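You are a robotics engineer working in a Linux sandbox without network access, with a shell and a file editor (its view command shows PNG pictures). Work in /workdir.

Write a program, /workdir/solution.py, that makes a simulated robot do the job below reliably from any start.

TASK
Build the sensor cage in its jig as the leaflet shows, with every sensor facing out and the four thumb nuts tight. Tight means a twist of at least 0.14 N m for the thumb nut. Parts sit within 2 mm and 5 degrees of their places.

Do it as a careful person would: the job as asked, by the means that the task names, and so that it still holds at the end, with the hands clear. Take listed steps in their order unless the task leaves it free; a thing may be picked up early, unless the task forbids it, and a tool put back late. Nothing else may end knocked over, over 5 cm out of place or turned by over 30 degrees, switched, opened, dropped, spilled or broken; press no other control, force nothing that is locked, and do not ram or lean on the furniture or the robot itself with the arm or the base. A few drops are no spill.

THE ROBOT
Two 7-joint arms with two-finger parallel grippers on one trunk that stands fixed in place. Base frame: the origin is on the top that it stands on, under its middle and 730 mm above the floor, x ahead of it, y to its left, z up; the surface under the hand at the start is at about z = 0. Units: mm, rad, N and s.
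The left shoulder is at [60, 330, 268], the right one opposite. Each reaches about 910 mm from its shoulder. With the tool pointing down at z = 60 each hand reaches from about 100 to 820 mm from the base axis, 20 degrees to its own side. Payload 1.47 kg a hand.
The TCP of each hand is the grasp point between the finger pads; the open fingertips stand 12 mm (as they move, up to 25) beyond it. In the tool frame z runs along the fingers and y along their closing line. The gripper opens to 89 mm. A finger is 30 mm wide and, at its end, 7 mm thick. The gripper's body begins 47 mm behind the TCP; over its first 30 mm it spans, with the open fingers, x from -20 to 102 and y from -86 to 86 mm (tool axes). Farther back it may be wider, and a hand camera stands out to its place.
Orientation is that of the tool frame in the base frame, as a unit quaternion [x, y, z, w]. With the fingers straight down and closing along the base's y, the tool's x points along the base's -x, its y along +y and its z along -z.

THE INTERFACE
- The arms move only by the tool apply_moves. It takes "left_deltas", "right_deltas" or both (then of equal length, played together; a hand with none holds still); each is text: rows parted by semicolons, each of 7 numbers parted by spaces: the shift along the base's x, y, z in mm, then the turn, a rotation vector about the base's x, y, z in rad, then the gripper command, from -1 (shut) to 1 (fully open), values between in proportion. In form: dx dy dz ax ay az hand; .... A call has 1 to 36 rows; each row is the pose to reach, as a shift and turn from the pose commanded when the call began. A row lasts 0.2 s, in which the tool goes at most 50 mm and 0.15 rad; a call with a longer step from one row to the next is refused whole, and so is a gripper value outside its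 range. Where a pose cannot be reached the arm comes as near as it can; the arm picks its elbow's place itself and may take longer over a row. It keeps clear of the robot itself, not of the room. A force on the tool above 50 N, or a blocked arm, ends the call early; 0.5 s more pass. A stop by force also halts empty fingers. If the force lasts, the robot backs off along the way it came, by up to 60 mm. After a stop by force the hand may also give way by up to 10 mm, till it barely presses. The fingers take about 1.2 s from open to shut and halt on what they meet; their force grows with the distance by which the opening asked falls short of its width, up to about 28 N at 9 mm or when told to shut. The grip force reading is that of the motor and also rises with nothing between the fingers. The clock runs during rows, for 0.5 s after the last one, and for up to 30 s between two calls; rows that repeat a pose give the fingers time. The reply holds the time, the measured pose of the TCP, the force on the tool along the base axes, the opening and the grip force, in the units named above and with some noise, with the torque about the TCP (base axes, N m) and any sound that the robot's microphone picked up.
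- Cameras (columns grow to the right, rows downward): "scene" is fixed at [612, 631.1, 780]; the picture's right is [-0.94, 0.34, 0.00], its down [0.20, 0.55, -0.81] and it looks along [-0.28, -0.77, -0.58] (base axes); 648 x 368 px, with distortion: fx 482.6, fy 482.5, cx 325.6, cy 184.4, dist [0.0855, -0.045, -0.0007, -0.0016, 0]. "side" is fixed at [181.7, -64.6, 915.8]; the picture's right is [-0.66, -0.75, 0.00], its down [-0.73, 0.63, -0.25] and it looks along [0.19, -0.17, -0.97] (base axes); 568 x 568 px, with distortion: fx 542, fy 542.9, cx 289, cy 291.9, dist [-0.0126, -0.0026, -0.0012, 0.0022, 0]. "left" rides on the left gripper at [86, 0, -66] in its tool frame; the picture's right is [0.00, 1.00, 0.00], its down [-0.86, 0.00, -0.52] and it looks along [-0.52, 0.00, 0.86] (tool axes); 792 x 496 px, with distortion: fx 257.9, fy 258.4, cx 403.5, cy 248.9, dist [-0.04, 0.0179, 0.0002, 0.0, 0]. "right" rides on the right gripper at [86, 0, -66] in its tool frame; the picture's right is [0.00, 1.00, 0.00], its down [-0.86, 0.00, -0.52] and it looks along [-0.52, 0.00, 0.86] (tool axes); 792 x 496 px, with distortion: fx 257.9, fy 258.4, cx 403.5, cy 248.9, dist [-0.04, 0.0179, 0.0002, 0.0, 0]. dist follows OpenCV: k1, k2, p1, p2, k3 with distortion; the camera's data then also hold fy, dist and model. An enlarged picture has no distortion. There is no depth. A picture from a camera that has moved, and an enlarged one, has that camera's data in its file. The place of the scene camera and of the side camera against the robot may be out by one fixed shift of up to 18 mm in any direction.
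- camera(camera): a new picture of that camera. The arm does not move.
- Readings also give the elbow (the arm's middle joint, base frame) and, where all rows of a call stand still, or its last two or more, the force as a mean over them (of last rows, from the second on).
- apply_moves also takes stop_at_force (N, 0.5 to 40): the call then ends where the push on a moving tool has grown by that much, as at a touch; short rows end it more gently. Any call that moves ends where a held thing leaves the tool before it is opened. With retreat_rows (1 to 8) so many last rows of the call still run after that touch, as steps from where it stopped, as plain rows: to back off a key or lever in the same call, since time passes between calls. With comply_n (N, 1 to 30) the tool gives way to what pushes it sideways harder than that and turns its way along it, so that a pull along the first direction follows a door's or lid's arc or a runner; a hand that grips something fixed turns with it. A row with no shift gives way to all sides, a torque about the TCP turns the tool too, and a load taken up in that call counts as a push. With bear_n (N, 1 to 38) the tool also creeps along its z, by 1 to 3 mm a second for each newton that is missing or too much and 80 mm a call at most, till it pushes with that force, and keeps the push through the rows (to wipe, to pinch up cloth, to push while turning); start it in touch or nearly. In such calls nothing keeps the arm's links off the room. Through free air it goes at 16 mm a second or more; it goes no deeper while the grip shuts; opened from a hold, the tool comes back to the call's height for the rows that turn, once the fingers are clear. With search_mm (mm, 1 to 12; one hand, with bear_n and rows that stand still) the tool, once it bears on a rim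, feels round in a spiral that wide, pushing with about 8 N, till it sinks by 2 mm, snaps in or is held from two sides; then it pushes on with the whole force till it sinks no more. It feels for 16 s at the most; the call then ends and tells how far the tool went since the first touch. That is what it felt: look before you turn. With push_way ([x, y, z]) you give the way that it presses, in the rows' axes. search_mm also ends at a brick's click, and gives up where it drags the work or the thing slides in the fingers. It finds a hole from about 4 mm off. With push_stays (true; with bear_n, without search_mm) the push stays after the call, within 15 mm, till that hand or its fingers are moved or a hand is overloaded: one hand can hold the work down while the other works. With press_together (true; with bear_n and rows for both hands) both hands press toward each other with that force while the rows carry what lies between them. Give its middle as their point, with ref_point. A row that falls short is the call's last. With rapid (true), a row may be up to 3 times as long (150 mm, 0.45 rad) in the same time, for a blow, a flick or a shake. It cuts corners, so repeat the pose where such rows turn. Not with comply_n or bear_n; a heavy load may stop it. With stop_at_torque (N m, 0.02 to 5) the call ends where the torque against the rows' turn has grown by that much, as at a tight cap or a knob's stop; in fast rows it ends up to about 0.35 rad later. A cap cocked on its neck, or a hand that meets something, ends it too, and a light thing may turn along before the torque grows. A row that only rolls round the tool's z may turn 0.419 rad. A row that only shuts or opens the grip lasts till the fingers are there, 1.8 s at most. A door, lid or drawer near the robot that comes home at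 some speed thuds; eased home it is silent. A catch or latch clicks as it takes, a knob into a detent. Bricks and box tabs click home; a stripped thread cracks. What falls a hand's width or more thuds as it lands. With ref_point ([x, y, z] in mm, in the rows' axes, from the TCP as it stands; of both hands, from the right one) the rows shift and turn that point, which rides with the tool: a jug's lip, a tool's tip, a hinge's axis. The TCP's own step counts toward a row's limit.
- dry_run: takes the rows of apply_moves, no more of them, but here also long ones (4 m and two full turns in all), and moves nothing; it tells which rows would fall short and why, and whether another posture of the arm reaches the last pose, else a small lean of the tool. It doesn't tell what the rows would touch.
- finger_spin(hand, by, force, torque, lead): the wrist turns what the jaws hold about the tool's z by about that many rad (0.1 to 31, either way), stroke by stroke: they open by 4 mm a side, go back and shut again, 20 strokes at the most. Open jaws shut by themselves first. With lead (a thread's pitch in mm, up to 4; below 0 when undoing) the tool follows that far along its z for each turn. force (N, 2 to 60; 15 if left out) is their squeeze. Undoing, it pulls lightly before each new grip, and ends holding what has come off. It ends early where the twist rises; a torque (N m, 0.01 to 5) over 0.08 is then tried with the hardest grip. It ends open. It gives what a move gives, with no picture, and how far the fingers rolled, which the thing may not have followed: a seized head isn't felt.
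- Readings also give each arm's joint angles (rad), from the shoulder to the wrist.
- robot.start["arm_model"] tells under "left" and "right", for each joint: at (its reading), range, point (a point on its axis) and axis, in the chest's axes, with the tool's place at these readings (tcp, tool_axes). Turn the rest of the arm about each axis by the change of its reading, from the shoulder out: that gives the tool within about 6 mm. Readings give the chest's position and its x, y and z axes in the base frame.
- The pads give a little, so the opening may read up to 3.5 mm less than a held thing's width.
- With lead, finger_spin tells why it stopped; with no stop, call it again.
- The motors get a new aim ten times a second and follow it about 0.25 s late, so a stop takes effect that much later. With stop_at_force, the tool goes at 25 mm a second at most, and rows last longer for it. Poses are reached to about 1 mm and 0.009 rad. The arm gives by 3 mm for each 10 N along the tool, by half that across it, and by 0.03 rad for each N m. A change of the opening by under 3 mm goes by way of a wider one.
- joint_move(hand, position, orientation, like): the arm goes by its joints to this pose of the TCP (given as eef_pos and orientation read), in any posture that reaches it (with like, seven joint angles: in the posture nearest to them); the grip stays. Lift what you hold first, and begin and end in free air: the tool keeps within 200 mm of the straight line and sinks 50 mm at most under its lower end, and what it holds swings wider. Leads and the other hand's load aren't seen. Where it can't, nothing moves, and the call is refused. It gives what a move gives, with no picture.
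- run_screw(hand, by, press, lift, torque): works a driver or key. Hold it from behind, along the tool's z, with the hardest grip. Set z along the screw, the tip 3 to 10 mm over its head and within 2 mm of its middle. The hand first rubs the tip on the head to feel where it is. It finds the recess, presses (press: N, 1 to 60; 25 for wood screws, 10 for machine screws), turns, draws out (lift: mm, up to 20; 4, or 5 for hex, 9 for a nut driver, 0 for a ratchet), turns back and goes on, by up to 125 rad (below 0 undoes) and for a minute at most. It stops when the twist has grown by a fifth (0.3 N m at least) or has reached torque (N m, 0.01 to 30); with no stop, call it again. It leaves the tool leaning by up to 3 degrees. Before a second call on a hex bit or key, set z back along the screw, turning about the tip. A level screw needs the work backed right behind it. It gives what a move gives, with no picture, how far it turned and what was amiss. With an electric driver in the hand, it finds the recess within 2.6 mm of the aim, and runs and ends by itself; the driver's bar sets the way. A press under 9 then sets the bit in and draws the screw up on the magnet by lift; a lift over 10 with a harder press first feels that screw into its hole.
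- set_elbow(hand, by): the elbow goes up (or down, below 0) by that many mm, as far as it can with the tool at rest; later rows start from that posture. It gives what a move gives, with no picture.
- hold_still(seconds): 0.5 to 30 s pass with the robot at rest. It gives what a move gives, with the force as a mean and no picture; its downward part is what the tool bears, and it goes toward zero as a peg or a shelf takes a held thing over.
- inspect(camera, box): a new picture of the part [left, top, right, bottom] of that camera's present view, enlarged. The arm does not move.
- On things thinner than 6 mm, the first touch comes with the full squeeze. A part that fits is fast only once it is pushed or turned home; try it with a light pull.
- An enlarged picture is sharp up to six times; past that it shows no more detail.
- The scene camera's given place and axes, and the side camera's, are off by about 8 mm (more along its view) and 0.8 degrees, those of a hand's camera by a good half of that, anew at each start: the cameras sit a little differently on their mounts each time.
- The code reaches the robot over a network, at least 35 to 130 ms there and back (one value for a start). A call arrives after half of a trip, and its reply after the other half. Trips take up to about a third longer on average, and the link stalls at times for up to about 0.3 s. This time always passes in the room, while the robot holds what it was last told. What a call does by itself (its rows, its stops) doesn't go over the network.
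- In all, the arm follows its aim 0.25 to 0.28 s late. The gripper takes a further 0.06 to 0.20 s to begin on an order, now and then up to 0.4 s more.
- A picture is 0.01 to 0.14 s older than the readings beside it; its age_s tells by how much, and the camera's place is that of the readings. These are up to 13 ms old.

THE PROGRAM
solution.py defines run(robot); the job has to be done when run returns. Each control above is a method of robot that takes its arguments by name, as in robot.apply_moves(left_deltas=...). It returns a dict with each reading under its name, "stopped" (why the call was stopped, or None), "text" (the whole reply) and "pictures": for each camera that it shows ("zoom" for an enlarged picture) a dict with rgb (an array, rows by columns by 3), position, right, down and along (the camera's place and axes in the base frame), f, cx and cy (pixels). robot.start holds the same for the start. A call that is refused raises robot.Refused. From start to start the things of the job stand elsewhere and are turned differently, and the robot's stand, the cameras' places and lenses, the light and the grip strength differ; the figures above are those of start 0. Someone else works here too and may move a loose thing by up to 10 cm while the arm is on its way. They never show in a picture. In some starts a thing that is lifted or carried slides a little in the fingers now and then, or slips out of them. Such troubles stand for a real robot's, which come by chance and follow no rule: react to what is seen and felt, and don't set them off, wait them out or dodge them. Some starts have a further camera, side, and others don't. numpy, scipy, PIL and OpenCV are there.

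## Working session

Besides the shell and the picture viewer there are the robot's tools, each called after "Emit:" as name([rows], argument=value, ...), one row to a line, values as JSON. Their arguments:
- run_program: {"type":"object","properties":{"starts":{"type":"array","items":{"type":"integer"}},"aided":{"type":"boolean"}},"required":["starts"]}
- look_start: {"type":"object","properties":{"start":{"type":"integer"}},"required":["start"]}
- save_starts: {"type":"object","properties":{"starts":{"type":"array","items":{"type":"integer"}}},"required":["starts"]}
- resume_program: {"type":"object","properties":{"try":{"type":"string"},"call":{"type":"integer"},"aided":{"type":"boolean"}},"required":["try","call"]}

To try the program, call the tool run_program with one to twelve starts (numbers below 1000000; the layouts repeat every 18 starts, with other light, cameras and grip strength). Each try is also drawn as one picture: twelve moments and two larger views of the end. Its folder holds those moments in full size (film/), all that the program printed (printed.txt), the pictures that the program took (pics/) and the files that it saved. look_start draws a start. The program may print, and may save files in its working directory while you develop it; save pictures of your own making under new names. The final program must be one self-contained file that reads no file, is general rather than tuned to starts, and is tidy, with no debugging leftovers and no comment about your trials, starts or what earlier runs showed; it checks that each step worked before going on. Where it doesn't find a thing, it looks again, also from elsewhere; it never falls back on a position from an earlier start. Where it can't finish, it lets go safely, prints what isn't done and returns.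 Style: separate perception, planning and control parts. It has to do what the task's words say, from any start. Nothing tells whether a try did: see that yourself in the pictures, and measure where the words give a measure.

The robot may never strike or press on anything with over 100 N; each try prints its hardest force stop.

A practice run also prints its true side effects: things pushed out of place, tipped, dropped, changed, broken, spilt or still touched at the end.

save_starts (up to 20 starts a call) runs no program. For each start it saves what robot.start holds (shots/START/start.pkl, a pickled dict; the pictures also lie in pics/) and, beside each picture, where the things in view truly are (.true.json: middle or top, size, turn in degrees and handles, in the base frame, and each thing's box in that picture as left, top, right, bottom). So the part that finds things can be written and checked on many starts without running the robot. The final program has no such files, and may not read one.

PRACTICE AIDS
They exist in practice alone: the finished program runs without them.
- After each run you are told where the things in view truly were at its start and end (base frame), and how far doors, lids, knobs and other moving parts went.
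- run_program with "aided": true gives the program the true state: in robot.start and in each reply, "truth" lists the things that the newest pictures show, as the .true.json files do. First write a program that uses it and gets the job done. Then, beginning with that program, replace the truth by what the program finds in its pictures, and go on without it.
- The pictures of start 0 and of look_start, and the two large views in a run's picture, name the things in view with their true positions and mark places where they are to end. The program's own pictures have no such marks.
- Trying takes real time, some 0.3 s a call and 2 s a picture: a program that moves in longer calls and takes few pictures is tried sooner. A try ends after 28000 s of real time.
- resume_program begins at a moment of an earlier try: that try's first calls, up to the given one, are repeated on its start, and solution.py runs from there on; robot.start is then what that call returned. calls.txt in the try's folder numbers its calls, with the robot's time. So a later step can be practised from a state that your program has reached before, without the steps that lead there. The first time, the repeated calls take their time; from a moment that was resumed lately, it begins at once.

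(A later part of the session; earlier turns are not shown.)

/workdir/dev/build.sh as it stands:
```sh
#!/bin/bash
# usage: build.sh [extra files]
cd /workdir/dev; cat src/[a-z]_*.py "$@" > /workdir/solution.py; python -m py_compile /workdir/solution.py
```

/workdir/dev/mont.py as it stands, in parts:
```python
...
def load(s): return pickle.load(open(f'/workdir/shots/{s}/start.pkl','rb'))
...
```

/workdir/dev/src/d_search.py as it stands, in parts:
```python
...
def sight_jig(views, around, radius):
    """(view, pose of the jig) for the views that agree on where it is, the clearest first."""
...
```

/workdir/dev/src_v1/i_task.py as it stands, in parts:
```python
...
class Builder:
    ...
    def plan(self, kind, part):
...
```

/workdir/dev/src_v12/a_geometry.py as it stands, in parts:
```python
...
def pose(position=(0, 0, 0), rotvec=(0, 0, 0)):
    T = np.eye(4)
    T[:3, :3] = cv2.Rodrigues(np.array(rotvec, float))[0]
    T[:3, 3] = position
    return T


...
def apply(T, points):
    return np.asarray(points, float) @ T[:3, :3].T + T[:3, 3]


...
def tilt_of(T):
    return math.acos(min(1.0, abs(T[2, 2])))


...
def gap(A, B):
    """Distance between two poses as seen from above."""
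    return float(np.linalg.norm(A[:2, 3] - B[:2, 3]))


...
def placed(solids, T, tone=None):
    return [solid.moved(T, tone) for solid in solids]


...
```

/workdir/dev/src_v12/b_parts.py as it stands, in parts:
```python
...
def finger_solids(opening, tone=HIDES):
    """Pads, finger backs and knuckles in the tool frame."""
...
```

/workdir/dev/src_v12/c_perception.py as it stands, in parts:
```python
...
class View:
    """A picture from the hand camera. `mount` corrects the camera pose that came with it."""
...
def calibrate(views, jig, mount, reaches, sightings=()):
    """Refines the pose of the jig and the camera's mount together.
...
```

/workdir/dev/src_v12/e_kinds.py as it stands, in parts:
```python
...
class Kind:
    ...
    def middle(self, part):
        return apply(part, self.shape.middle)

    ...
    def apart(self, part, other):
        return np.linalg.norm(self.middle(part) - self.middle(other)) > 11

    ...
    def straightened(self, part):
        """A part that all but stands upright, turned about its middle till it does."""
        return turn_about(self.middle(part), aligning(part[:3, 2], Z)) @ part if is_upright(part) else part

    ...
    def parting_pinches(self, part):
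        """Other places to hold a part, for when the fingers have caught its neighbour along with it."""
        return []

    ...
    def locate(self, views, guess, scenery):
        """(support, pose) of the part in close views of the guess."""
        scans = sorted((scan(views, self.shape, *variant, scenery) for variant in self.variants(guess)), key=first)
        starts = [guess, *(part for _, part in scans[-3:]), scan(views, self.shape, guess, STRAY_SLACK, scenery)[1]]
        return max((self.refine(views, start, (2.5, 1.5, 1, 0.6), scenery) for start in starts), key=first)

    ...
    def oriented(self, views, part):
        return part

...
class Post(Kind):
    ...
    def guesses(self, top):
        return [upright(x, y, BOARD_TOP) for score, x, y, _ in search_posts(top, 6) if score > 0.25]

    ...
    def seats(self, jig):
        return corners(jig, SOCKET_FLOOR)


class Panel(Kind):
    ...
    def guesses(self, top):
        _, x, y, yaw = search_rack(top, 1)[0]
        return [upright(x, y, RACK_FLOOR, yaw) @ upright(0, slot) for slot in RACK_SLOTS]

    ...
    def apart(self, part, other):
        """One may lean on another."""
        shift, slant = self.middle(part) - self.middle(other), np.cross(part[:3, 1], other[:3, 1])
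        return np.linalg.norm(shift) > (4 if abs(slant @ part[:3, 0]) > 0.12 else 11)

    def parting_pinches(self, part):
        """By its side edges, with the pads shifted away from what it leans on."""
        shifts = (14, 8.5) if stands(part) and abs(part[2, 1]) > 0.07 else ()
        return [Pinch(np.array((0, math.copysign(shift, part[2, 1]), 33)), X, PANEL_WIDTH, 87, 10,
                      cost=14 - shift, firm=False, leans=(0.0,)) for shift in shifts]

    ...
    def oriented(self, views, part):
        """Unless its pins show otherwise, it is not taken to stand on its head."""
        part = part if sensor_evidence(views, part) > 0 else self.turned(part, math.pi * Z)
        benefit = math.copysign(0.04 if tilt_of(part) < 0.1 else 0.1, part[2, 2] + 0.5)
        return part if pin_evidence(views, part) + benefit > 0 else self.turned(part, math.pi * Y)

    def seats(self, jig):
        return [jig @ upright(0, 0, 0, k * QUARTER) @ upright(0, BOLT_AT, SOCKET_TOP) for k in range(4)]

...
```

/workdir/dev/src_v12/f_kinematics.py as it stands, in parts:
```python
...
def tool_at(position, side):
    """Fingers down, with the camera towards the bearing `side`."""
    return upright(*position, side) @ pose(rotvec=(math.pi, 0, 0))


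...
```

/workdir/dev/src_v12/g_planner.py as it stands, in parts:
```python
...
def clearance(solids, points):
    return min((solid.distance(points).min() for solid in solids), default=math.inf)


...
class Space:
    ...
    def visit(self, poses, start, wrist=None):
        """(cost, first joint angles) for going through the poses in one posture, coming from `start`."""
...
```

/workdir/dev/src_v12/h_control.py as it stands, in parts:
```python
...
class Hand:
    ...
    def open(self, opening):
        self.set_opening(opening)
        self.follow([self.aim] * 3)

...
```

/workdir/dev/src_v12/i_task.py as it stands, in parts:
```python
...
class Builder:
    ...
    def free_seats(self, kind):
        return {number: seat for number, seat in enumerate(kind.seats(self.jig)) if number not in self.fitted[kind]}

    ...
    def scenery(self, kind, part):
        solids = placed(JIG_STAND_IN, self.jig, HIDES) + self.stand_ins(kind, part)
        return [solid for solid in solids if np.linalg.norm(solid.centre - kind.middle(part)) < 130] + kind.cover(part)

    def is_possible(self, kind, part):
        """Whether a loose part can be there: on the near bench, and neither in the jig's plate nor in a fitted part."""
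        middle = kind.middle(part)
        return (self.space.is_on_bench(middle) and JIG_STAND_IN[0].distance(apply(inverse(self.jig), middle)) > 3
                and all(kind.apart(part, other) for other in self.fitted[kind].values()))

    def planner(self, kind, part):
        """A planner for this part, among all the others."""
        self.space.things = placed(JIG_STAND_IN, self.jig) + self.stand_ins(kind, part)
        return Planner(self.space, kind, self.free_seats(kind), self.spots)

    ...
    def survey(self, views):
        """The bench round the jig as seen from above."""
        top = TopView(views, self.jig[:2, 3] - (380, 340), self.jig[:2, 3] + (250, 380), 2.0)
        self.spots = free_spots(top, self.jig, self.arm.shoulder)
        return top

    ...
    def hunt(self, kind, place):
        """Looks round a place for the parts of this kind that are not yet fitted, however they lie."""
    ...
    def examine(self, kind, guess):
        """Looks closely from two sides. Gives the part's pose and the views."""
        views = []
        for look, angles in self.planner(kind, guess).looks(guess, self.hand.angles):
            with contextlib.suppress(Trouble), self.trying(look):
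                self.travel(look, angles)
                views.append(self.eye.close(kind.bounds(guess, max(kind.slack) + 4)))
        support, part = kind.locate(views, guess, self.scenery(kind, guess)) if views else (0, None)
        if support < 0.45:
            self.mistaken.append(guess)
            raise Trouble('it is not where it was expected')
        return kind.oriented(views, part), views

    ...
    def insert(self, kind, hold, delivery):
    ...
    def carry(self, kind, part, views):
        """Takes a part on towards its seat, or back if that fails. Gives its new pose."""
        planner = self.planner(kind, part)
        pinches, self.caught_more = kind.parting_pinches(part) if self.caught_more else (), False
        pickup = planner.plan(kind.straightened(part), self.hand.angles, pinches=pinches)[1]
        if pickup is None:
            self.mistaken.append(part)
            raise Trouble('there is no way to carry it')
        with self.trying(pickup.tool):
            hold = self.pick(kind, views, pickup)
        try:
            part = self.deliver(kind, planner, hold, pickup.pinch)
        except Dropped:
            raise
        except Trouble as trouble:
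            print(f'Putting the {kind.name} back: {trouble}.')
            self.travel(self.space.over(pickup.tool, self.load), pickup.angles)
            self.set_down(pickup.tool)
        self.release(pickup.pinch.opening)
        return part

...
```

View /tmp/m228b.png

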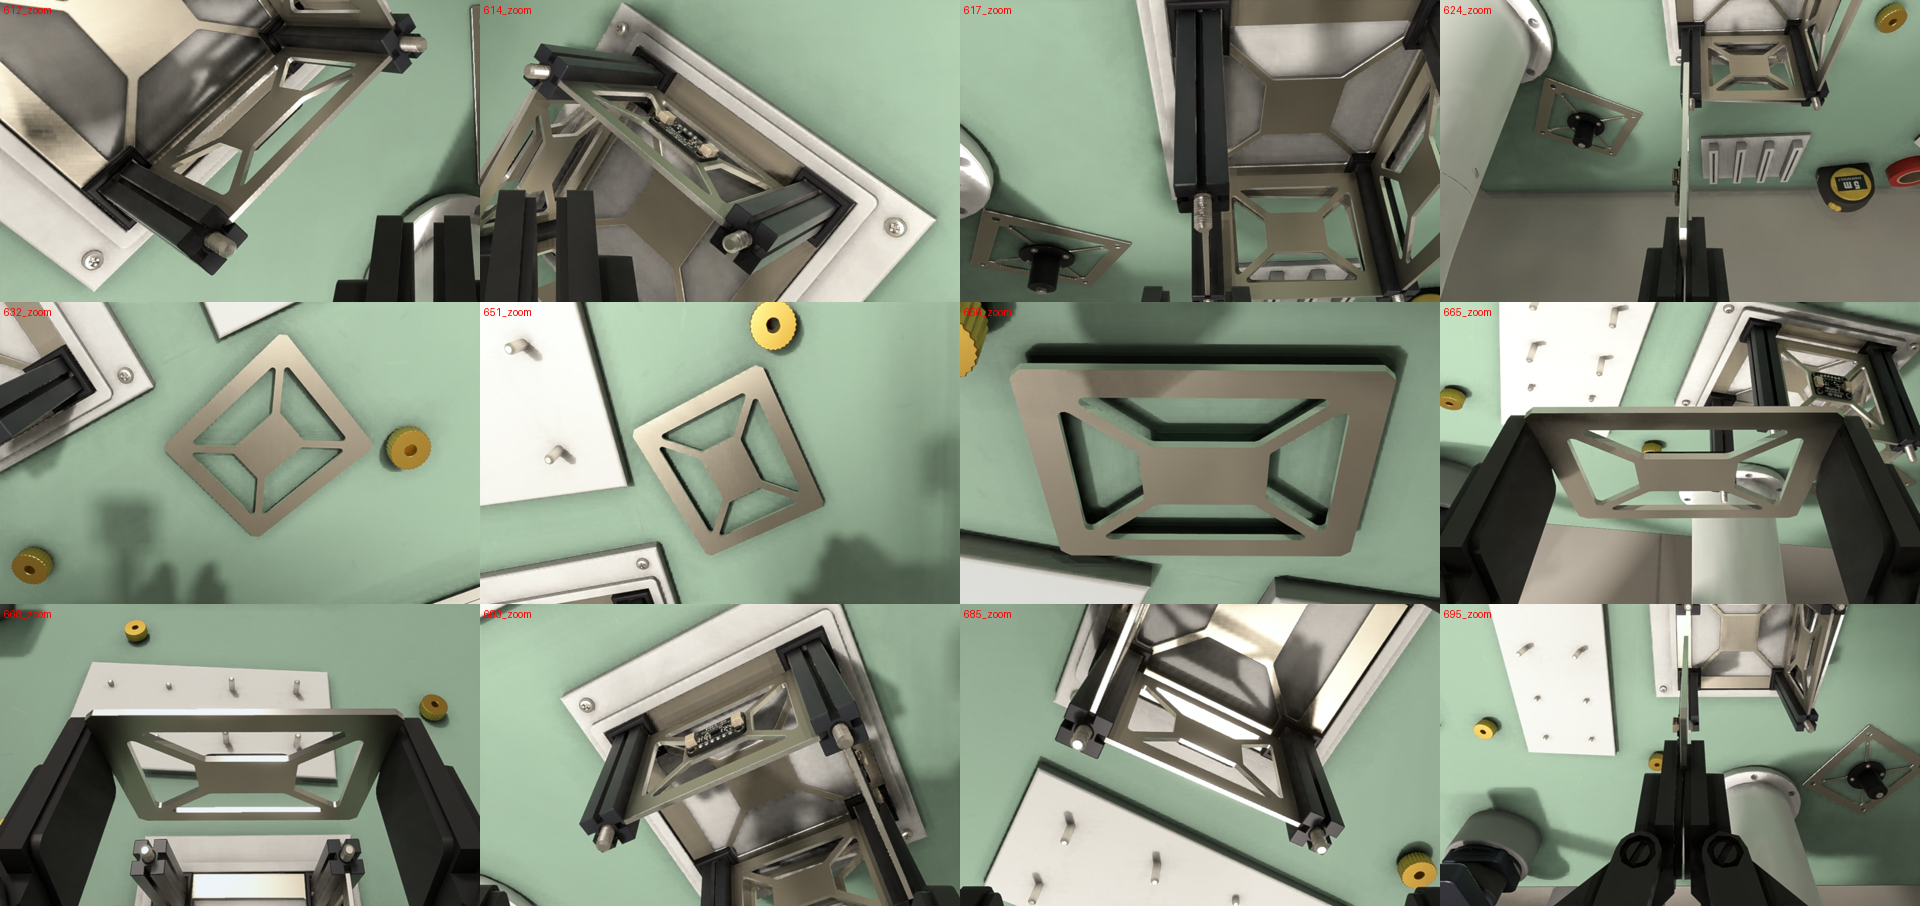

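View /tmp/m228c.png

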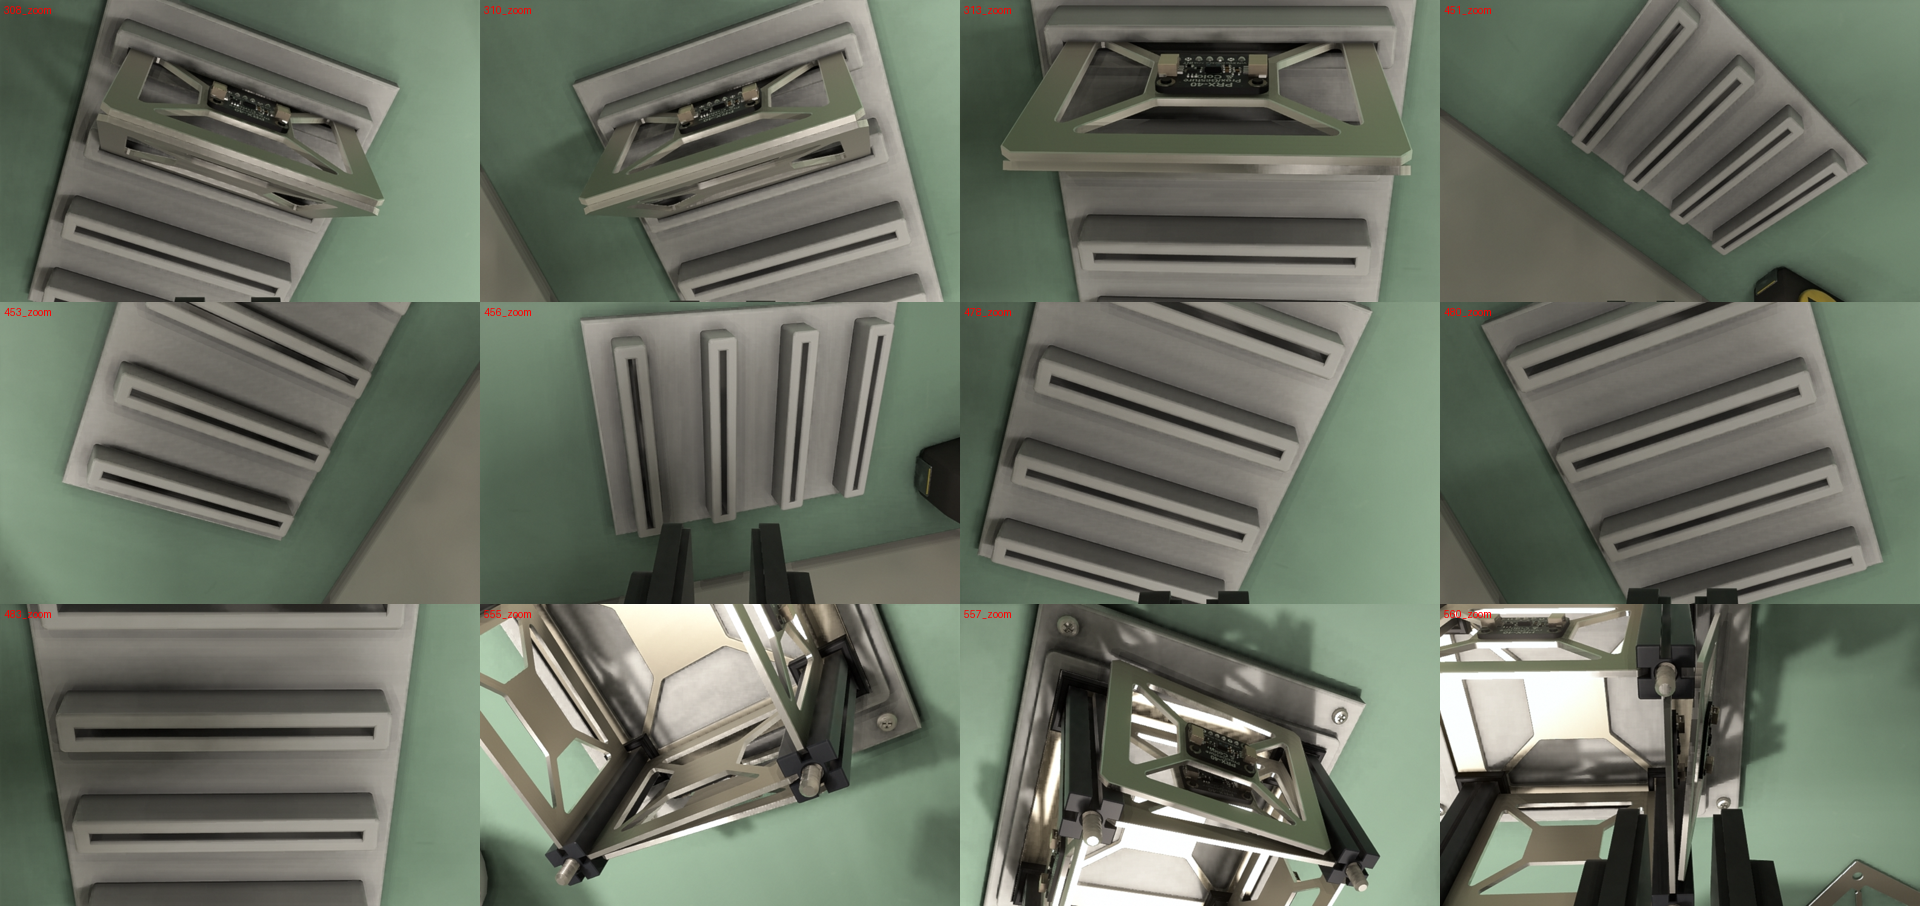

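```bash
cd /workdir; for d in runs/040_start*; do echo $d $(stat -c %y $d/printed.txt | cut -c12-19) $(stat -c %w $d | cut -c12-19) $(tail -1 $d/calls.txt); done; sed -n 97,134p solution.py; sed -n 171,184p solution.py; sed -n 296,325p solution.py; sed -n 1296,1383p solution.py; ls dev; ls runs/040_start228/pics | grep -c json; cat runs/040_start228/pics/308_zoom.json
```

```text
runs/040_start212 16:14:24 15:24:27 869 2063.3 s joint_move
runs/040_start213 16:15:59 15:24:18 967 2310.7 s joint_move
runs/040_start214 16:14:30 15:23:37 948 2231.1 s joint_move
runs/040_start215 16:17:36 15:23:39 900 2373.7 s joint_move
runs/040_start216 16:13:10 15:24:03 806 2059.8 s joint_move
runs/040_start217 16:15:38 15:24:03 960 2252.0 s joint_move
runs/040_start224 16:20:40 15:24:25 991 2555.8 s joint_move
runs/040_start225 16:16:41 15:24:22 926 2198.4 s joint_move
runs/040_start226 16:14:30 15:23:36 853 2191.2 s joint_move
runs/040_start227 16:13:30 15:23:39 845 2154.8 s joint_move
runs/040_start228 16:00:05 15:24:00 644 1429.1 s joint_move
runs/040_start229 16:32:11 15:24:02 1001 3179.9 s joint_move
class Solid:
    """A convex body spanned by two rings of corners."""

    def __init__(self, lower, upper, tone=LIGHT):
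        lower, upper = np.asarray(lower, float), np.asarray(upper, float)
        self.lower, self.upper, self.tone = lower, upper, tone
        lower_next, upper_next = np.roll(lower, -1, 0), np.roll(upper, -1, 0)
        pairs = ((lower, lower_next), (upper, upper_next), (lower, upper))
        self.edges = np.concatenate([np.stack(pair, 1) for pair in pairs])
        self.centre = (lower.mean(0) + upper.mean(0)) / 2
        self.radius = np.linalg.norm(np.vstack([lower, upper]) - self.centre, axis=1).max()
        normals = unit(np.vstack([np.cross(upper_next - lower, lower_next - upper),
                                  np.cross(lower, lower_next).sum(0),
                                  np.cross(upper, upper_next).sum(0)]))
        on_faces = np.vstack([lower, lower[:1], upper[:1]])
        self.normals = normals * np.sign(((on_faces - self.centre) * normals).sum(1))[:, None]
        self.offsets = (self.normals * on_faces).sum(1)

    def moved(self, T, tone=None):
        return Solid(apply(T, self.lower), apply(T, self.upper), tone or self.tone)

    def distance(self, points):
        return (points @ self.normals.T - self.offsets).max(-1)

    def hit(self, eye, rays):
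        """How far each ray from the eye goes before it meets this body."""
        depth = np.full(len(rays), np.inf)
        towards = self.centre - eye
        near = np.flatnonzero(towards @ towards - (rays @ towards) ** 2 <= self.radius ** 2)
        slope = rays[near] @ self.normals.T
        slope[np.abs(slope) < 1e-9] = 1e-9
        t = (self.offsets - self.normals @ eye) / slope
        enter = np.where(slope < 0, t, -np.inf).max(1)
        leave = np.where(slope > 0, t, np.inf).min(1)
        depth[near] = np.where((enter < leave) & (enter > 0), enter, np.inf)
        return depth


class Shape:
    """Solids, with points spread along their edges."""

    def __init__(self, solids, spacing):
        self.solids = solids
        edges = np.concatenate([solid.edges for solid in solids if solid.tone != HIDES])
        spans = edges[:, 1] - edges[:, 0]
        counts = np.maximum(1, np.round(np.linalg.norm(spans, axis=1) / spacing)).astype(int)
        edge = np.repeat(np.arange(len(edges)), counts)
        share = np.concatenate([(np.arange(n) + 0.5) / n for n in counts])
        self.points = edges[edge, 0] + spans[edge] * share[:, None]
        self.tangents = unit(spans[edge])
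        self.middle = (self.points.min(0) + self.points.max(0)) / 2

LID = Shape(lid_solids(), 2.5)
NUT = Shape(nut_solids(), 1.2)

PAD_WIDTH = 31.0
CAMERA_ON_TOOL = np.array([[0, -0.8562, -0.5166, 86.3],
                           [1, 0, 0, 0],
                           [0, -0.5166, 0.8562, -66.6],
                           [0, 0, 0, 1]])


def finger_reach(opening):
    """From the TCP to the fingertips, which swing back as they open."""
    return math.sqrt(55 ** 2 - (opening / 2 - 9) ** 2) - 30


def finger_solids(opening, tone=HIDES):
    """Pads, finger backs and knuckles in the tool frame."""
    half, tip = opening / 2, finger_reach(opening)
    finger = [box(-PAD_WIDTH / 2, PAD_WIDTH / 2, half, half + 7.5, tip - 48, tip, tone),
              box(-9, 9, half, half + 12, tip - 50, tip - 8, tone),
              Solid([(x, y, tip - 40) for x, y in ((-16, half), (16, half), (16, half + 19), (-16, half + 19))],
                    [(x, y, -75) for x, y in ((-16, 0), (16, 0), (16, 66), (-16, 66))], tone)]
    return finger + placed(finger, upright(0, 0, 0, math.pi))


def palm_solids():
    """Gripper body, hand camera and flange in the tool frame."""
    return [box(-22, 22, -52, 52, -80, -47), cone(0, 0, -160, -77, 54, 54, sides=8),
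            box(60, 102, -22, 22, -110, -47), box(-64, -30, -25, 25, -126, -86),
            cone(0, 0, -290, -160, 46, 46, sides=8)]
ELBOW_ROOM = 180.0      # how far past the middle of the work the elbow may go, to the arm's own side
STROKE = 1.6            # how far the hand turns in one stroke on a nut
FIRST_TURN = 0.5        # how far it turns a nut to start it on its thread


@functools.lru_cache(None)
def finger_points(opening):
    return Shape(finger_solids(opening, LIGHT), 5).points


def drawn_back(tool, distance):
    return tool @ pose((0, 0, -distance))


def wrist_side(angles):
    """The way the wrist is bent. It is +1 for carrying, as it can only change while the hand is empty."""
    return np.sign(angles[..., 5])


def clearance(solids, points):
    return min((solid.distance(points).min() for solid in solids), default=math.inf)


def crowding(distance, berth):
    """The cost of coming nearer to something than `berth`; infinite at a touch."""
    return np.where(distance < 0.5, math.inf, 3 * np.clip(1 - distance / berth, 0, 1) ** 2)


class Space:
    """Keeps the arm off known things, and its bulk from the room beyond the work."""

    def __init__(self, kinematics):
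        self.arm = kinematics
        self.own_body = [cone(*kinematics.shoulder[:2], 0, 330, 62, 62, sides=16), cone(0, 0, 0, 500, 45, 45, sides=12)]
        self.middle = kinematics.shoulder * (1, 1, 0) + (280, 100, 0)
        self.things, self.failed = [], []

    @property
    def hub(self):
        """A place where the wrist has room to turn all round."""
        return self.arm.outward(self.middle, 300)

    def vantage(self, point):
        """A place near the point over which the hand can turn all round."""
        bearing, radius = np.clip(self.arm.bearing(point), -1.2, 1.1), np.linalg.norm((point - self.arm.shoulder)[:2])
        point = self.arm.shoulder * (1, 1, 0) + np.clip(radius, 250, 560) * upright(0, 0, 0, bearing)[:3, 0]
        excess = np.clip((point - self.middle) * (1, -1, 0), 0, None) * (1, -1, 0)
        return self.arm.outward(point - excess * max(0.0, 1 - 130 / (self.beyond(point) + 1e-6)), 250)

    @property
    def top(self):
        return max([BOLT_TOP] + [solid.edges[..., 2].max() for solid in self.things])

    def over(self, tool, load=NO_LOAD):
        """The pose raised straight up till hand and load clear all things."""
        hand = apply(tool, np.vstack([PALM, finger_points(30)]))[:, 2].min() - 45
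        return raised(tool, max(0.0, self.top - apply(tool, load)[:, 2].min(initial=hand + 35) + 35))

    def beyond(self, points):
        """How far the points lie past the middle of the work, ahead and to the arm's own side."""
        return np.linalg.norm(np.clip((points - self.middle) * (1, -1, 0), 0, None), axis=-1)

    def is_on_bench(self, point):
        """Whether a point is on the bench round the work: not far ahead, nor in or behind the robot's body."""
        is_behind = point[0] < 0 and point[1] > self.arm.shoulder[1]
        return point[0] - self.middle[0] < 232 and not is_behind and clearance(self.own_body, point) > 5

    def near(self, points, margin):
        centre = points.mean(0)
        reach = np.linalg.norm(points - centre, axis=1).max() + margin
        return [solid for solid in self.things if np.linalg.norm(solid.centre - centre) < reach + solid.radius]

    def risk(self, tool, opening=30):
        """The cost of having the hand at this pose."""
        palm, fingers = apply(tool, PALM), apply(tool, finger_points(opening))
        cost = (max(0, self.beyond(palm).max() - 230) / 50) ** 2 + crowding(palm[:, 2].min() - 8, 25)
        cost += crowding(clearance(self.own_body, palm), 40) + crowding(fingers[:, 2].min() + 4, 1)
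        near = self.near(palm, 18)
        if near:
            tips = apply(inverse(tool), np.vstack([solid.upper for solid in near]))
            cost += crowding(min(clearance(near, palm), clearance(PALM_SOLIDS, tips)) - 3, 15)
        cost += crowding(clearance(self.near(fingers, 6), fingers), 6)
        for other in self.failed:
            (x, y, z), distance = np.diag(inverse(other) @ tool)[:3], np.linalg.norm(other[:3, 3] - tool[:3, 3])
            cost += 2 * (3 + x) * y ** 6 * z ** 16 if distance < 20 else 0
        return cost

    def strains(self, tool):
base.py
base2.py
build.sh
cal008.pkl
data.py
dbg.py
drops.py
ed.py
fake.py
fake13.py
fake_out.txt
fitjig.py
hunt.py
jm.py
jm2.py
lg
lib.py
m.py
m_left.png
m_right.png
m_scene.png
m_side.png
mkres.py
mont.py
nospin.py
sl
src
src_v1
src_v10
src_v11
src_v12
src_v2
src_v3
src_v4
src_v5
src_v6
src_v7
src_v8
src_v9
t.py
t1.py
t10.py
t11.py
t12.py
t13.py
t14.py
t15.py
t16.py
t17.py
t18.py
t19.py
t2.py
t20.py
t21.py
t22.py
t23.py
t3.py
t30.py
t31.py
t32.py
t33.py
t34.py
t35.py
t36.py
t37.py
t4.py
t40.py
t41.py
t42.py
t43.py
t44.py
t45.py
t46.py
t47.py
t48.py
t5.py
t50.py
t51.py
t52.py
t53.py
t54.py
t55.py
t56.py
t6.py
t7.py
t8.py
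t9.py
tr
truth.py
unused.py
v.png
v1.png
vis.py
x1.py
x10.py
x11.py
x12.py
x13.py
x14.py
x15.py
x16.py
x2.py
x3.py
x4.py
x5.py
x6.py
x7.py
x8.py
x9.py
x_jig.npy
xr.py
208
{"position": [192.3, -575.6, 232.1], "right": [-0.3813, 0.9243, -0.0153], "down": [0.7897, 0.3344, 0.5144], "along": [0.4806, 0.1841, -0.8574], "f": 1138.3, "cx": 402.8, "cy": 362.0, "age_s": 0.027}
```

```bash
cd /workdir; for r in 034 035 036 037 038 039; do n=$(ls -d runs/${r}_* | wc -l); echo $r n=$n $(stat -c %w runs/${r}_* | cut -c12-19 | sort | head -1) $(stat -c %y runs/${r}_*/printed.txt | cut -c12-19 | sort | tr '\n' ' ') "|" $(for d in runs/${r}_*; do tail -1 $d/calls.txt | cut -d' ' -f2; done | sort -n | tr '\n' ' '); done
cd dev; python - <<'E'
import re
p='src/i_task.py'; s=open(p).read()
def rep(a,b):
    global s
    assert s.count(a)==1,a
    s=s.replace(a,b)
rep('''    def is_possible(self, kind, part):
''','''    def is_fitted(self, kind, part):
        return not all(kind.apart(part, other) for other in self.fitted[kind].values())

    def is_possible(self, kind, part):
''')
rep('''                and all(kind.apart(part, other) for other in self.fitted[kind].values()))
''','''                and not self.is_fitted(kind, part))

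    def catches_more(self, kind, pickup):
        """Whether the pads would shut on a loose neighbour along with the part."""
        fingers = placed(finger_solids(max(pickup.pinch.width - 8, 0)), pickup.tool)
        return any(clearance(fingers, apply(other, kind.shape.points)) < 0
                   for other in self.loose[kind] if kind.apart(pickup.part, other))
''')
rep('''        if support < 0.45:
            self.mistaken.append(guess)
''','''        if support < 0.45 or self.is_fitted(kind, part):
            self.mistaken.append(guess)
''')
rep('''        planner = self.planner(kind, part)
        pinches, self.caught_more = kind.parting_pinches(part) if self.caught_more else (), False
        pickup = planner.plan(kind.straightened(part), self.hand.angles, pinches=pinches)[1]
        if pickup is None:
''','''        planner, parting = self.planner(kind, part), kind.parting_pinches(part)
        pinches, self.caught_more = parting if self.caught_more else (), False
        pickup = planner.plan(kind.straightened(part), self.hand.angles, pinches=pinches)[1]
        if pickup and parting and not pinches and self.catches_more(kind, pickup):
            pickup = planner.plan(kind.straightened(part), self.hand.angles, pinches=parting)[1] or pickup
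        if pickup is None:
''')
open(p,'w').write(s)
E
cat src/[a-z]_*.py > /tmp/new_solution.py; sed -n 332,400p /tmp/new_solution.py; ls /workdir/shots | head -30; cat /workdir/runs/040_start228/pics/295_right.json
```

```text
034 n=12 12:10:22 09:13:10 09:14:41 09:15:14 09:15:44 09:16:59 09:17:06 09:17:14 09:19:09 09:20:25 09:20:46 09:21:33 09:42:45 | 2266.2 2272.8 2294.8 2338.8 2356.3 2374.7 2432.9 2444.9 2454.8 2510.9 2524.5 3364.7
035 n=10 12:12:13 12:13:18 12:13:19 12:13:27 12:13:30 12:13:44 12:13:46 12:13:47 12:13:50 12:14:15 12:14:19 | 59.2 60.5 61.0 61.9 61.9 62.7 62.8 63.3 67.9 70.2
036 n=4 12:17:45 12:34:10 12:34:47 12:35:44 12:36:03 | 873.3 986.4 1060.2 1072.9
037 n=4 12:40:30 12:55:49 12:56:03 13:08:29 13:15:00 | 851.7 920.0 1543.7 2004.7
038 n=6 13:22:52 13:44:08 13:51:31 13:55:03 13:55:22 13:59:44 14:02:30 | 1205.9 1393.4 1754.8 1817.8 2073.9 2235.5
039 n=8 14:27:15 14:50:02 14:52:23 14:55:10 14:57:40 15:07:49 15:08:43 15:11:20 15:15:04 | 840.4 852.0 910.2 945.6 970.5 1091.2 1137.7 1253.2
class View:
    """A picture from the hand camera. `mount` corrects the camera pose that came with it."""

    def __init__(self, picture, opening, mount):
        self.rgb = np.ascontiguousarray(picture['rgb'])
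        self.size = np.array(self.rgb.shape[1::-1])
        self.focal = np.array([picture['f'], picture.get('fy', picture['f'])])
        self.centre = np.array([picture['cx'], picture['cy']])
        self.distortion = picture.get('dist')
        u, _, vt = np.linalg.svd(np.column_stack([picture[k] for k in ('right', 'down', 'along')]))
        self.given = pose(picture['position'])
        self.given[:3, :3] = u @ vt
        self.tool = self.given @ inverse(CAMERA_ON_TOOL)
        self.fingers = placed(finger_solids(opening), self.tool)
        self.mount = mount
        self.tones = cv2.GaussianBlur(np.sqrt(self.rgb.astype(np.float32) + 8), (0, 0), 0.7)

    @property
    def camera(self):
        return self.given @ self.mount

    def pixels(self, points):
        """Where points given in the camera's frame appear."""
        xy = points[..., :2] / np.maximum(points[..., 2:], 1e-3)
        if self.distortion is not None:
            k1, k2, p1, p2, k3 = self.distortion
            x, y = xy[..., 0], xy[..., 1]
            r2 = np.minimum(x * x + y * y, 5.0)
            gain = 1 + r2 * (k1 + r2 * (k2 + r2 * k3))
            xy = np.stack([x * gain + 2 * p1 * x * y + p2 * (r2 + 2 * x * x),
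                           y * gain + p1 * (r2 + 2 * y * y) + 2 * p2 * x * y], -1)
        return xy * self.focal.astype(xy.dtype) + self.centre.astype(xy.dtype)

    def project(self, points):
        return self.pixels(apply(inverse(self.camera), points))

    def open_to_view(self):
        """Mask of the pixels that the hand itself does not cover."""
        mask = np.ones(self.rgb.shape[:2], np.uint8)
        for solid in self.fingers + placed(palm_solids()[:1], self.tool):
            corners = self.project(solid.edges[:, 0])
            cv2.fillConvexPoly(mask, cv2.convexHull(np.clip(corners, -9e3, 9e3).astype(np.int32)), 0)
        return cv2.erode(mask, np.ones((15, 15), np.uint8)).astype(np.float32)


class Eye:
    """The camera on a hand."""

    def __init__(self, robot, hand):
        self.robot, self.hand, self.mount = robot, hand, np.eye(4)
        self.lens = View(robot.start['pictures'][hand.name], hand.opening, self.mount)

    def wide(self):
        picture = self.robot.camera(camera=self.hand.name)['pictures'][self.hand.name]
        return View(picture, self.hand.opening, self.mount)

    def close(self, points):
        """An enlarged picture that takes in these points."""
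        pixels = self.lens.pixels(apply(inverse(self.hand.pose @ CAMERA_ON_TOOL @ self.mount), points))
        size = self.lens.size
        low, high = np.clip(pixels.min(0), 0, size), np.clip(pixels.max(0), 0, size)
        half = size * np.clip(((high - low) / size).max(), 1 / 5, 1) / 2
        middle = np.clip((low + high) / 2, half, size - half)
        frame = [int(v) for v in (*(middle - half), *(middle + half))]
        picture = self.robot.inspect(camera=self.hand.name, box=frame)['pictures']['zoom']
        return View(picture, self.hand.opening, self.mount)


0
1
10
11
12
13
14
15
16
17
2
3
4
5
6
7
8
9
{"position": [251.7, -353.5, 306.2], "right": [0.8625, 0.5059, -0.003], "down": [0.4337, -0.7365, 0.5191], "along": [0.2605, -0.449, -0.8547], "f": 257.9, "cx": 403.5, "cy": 248.9, "fy": 258.4, "dist": [-0.04, 0.0179, 0.0002, 0.0, 0], "model": "radial", "age_s": 0.039}
```

```bash
cd /workdir/dev; cat > t60.py <<'E'
import sys, json, pickle, time, types
sys.path.insert(0,'/tmp')
from new_solution import *
from PIL import Image
np.set_printoptions(precision=2,suppress=True)
D='/workdir/runs/040_start228/pics/'
def V(n,op,mount):
    p=json.load(open(D+n+'.json')); p['rgb']=np.array(Image.open(D+n+'.png').convert('RGB')); return View(p,op,mount)
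t0=time.time()
start=pickle.load(open('/workdir/shots/12/start.pkl','rb'))
b=Builder(types.SimpleNamespace(start=start,Refused=RuntimeError))
views=[V(f'{n:03d}_right',4,np.eye(4)) for n in (13,16,18,20,23,25)]
wide,s=zip(*sight_jig(views,np.array((286,-300,0.)),110))
jig,mount,_=calibrate(wide,s[0],np.eye(4),(4,3,2,1.5),s)
jig,mount,sup=calibrate([V(f'{n:03d}_zoom',4,mount) for n in (28,30,33,35,38)],jig,mount,(2,1,.6,.4))
b.jig=jig; b.space.middle=jig[:3,3]
for v in views: v.mount=mount
top=b.survey(views); post,kind=b.kinds[:2]
for k in b.kinds[1:]:
    b.homes[k]=[g for g in k.guesses(top) if gap(g,jig)>70][:len(b.free_seats(k))]; b.loose[k]=list(b.homes[k])
b.fitted[post]=dict(enumerate(post.seats(jig)))
b.fitted[kind]={n:s for n,s in enumerate(kind.seats(jig)) if abs(s[1,3]+300)<10}
homes=sorted(b.homes[kind],key=lambda h:h[0,3]); print([h[:3,3] for h in b.homes[kind]],time.time()-t0)
b.lost[kind]=[homes[0]]; b.loose[kind]=[homes[1]]
b.hand.move=lambda *a,**k:True; b.hand.open=lambda *a:None
b.hand.angles=b.space.visit([tool_at(b.space.hub+320*Z,0)],b.hand.angles)[1]
b.look_round=lambda *a:[V(f'{n}_right',4,mount) for n in range(295,306,2)]
b.hunt(kind,homes[0][:3,3])
for p in b.loose[kind]: print('loose',kind.middle(p),tilt_of(p))
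vs=[V(n,4,mount) for n in ('308_zoom','310_zoom')]
g=b.loose[kind].pop(0); sup,part=kind.locate(vs,g,b.scenery(kind,g)); part=kind.oriented(vs,part); print(sup,kind.middle(part),tilt_of(part),b.is_fitted(kind,part),time.time()-t0)
b.loose[kind].insert(0,part)
pl=b.planner(kind,part)
c,pu=pl.plan(kind.straightened(part),b.hand.angles); print(c,pu.pinch,b.catches_more(kind,pu),time.time()-t0)
c,pu=pl.plan(kind.straightened(part),b.hand.angles,pinches=kind.parting_pinches(part)); print(c,pu and (pu.pinch,b.catches_more(kind,pu)),time.time()-t0)
b.loose[kind]=[]
vs=[V(n,4,mount) for n in ('612_zoom','614_zoom')]
seat=min(b.fitted[kind].values(),key=lambda s:s[0,3]); g=seat@pose((0,8,0),(0.13,0,0))
sup,part=kind.locate(vs,g,b.scenery(kind,g)); print('seated one',sup,kind.middle(part),b.is_fitted(kind,part))
E
timeout 150 python t60.py
```

```text
[array([ 374.29, -541.75,    6.  ]), array([ 338.32, -543.01,    6.  ]), array([ 302.34, -544.27,    6.  ]), array([ 266.36, -545.52,    6.  ])] 3.825645923614502
loose [ 283.47 -543.88   46.13] 0.5609572338685221
loose [ 264.69 -545.15   38.08] 0.01346531066709368
0.9761904761904762 [ 282.3  -546.13   39.56] 0.4452705283637785 False 24.428362131118774
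17.229212674665163 Pinch(point=array([ 0.,  0., 56.]), closing=array([1., 0., 0.]), width=78.6, opening=87, depth=5, floor=0, cost=6, firm=True, leans=(0.0, 0.3, -0.3, 0.55, -0.55, 0.8, -0.8, -1.05)) True 24.961559772491455
19.791495704762347 (Pinch(point=array([  0., -14.,  33.]), closing=array([1., 0., 0.]), width=78.6, opening=87, depth=10, floor=2.0, cost=0, firm=False, leans=(0.0,)), False) 38.068312883377075
seated one 0.7526595744680851 [ 242.51 -299.92   50.28] True
```

```bash
cd /workdir/dev; ./build.sh && rm -rf src_v13 && cp -r src src_v13; cd ..; diff runs/040_start228/solution.py solution.py; awk 'length>120' solution.py | wc -l; md5sum solution.py
```

```text
1833a1834,1836
>     def is_fitted(self, kind, part):
>         return not all(kind.apart(part, other) for other in self.fitted[kind].values())
> 
1838c1841,1847
<                 and all(kind.apart(part, other) for other in self.fitted[kind].values()))
---
>                 and not self.is_fitted(kind, part))
> 
>     def catches_more(self, kind, pickup):
>         """Whether the pads would shut on a loose neighbour along with the part."""
>         fingers = placed(finger_solids(max(pickup.pinch.width - 8, 0)), pickup.tool)
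>         return any(clearance(fingers, apply(other, kind.shape.points)) < 0
>                    for other in self.loose[kind] if kind.apart(pickup.part, other))
1994c2003
<         if support < 0.45:
---
>         if support < 0.45 or self.is_fitted(kind, part):
2108,2109c2117,2118
<         planner = self.planner(kind, part)
<         pinches, self.caught_more = kind.parting_pinches(part) if self.caught_more else (), False
---
>         planner, parting = self.planner(kind, part), kind.parting_pinches(part)
>         pinches, self.caught_more = parting if self.caught_more else (), False
2110a2120,2121
>         if pickup and parting and not pinches and self.catches_more(kind, pickup):
>             pickup = planner.plan(kind.straightened(part), self.hand.angles, pinches=parting)[1] or pickup
0
ec1a61499512004bff650e9994206693  solution.py
```

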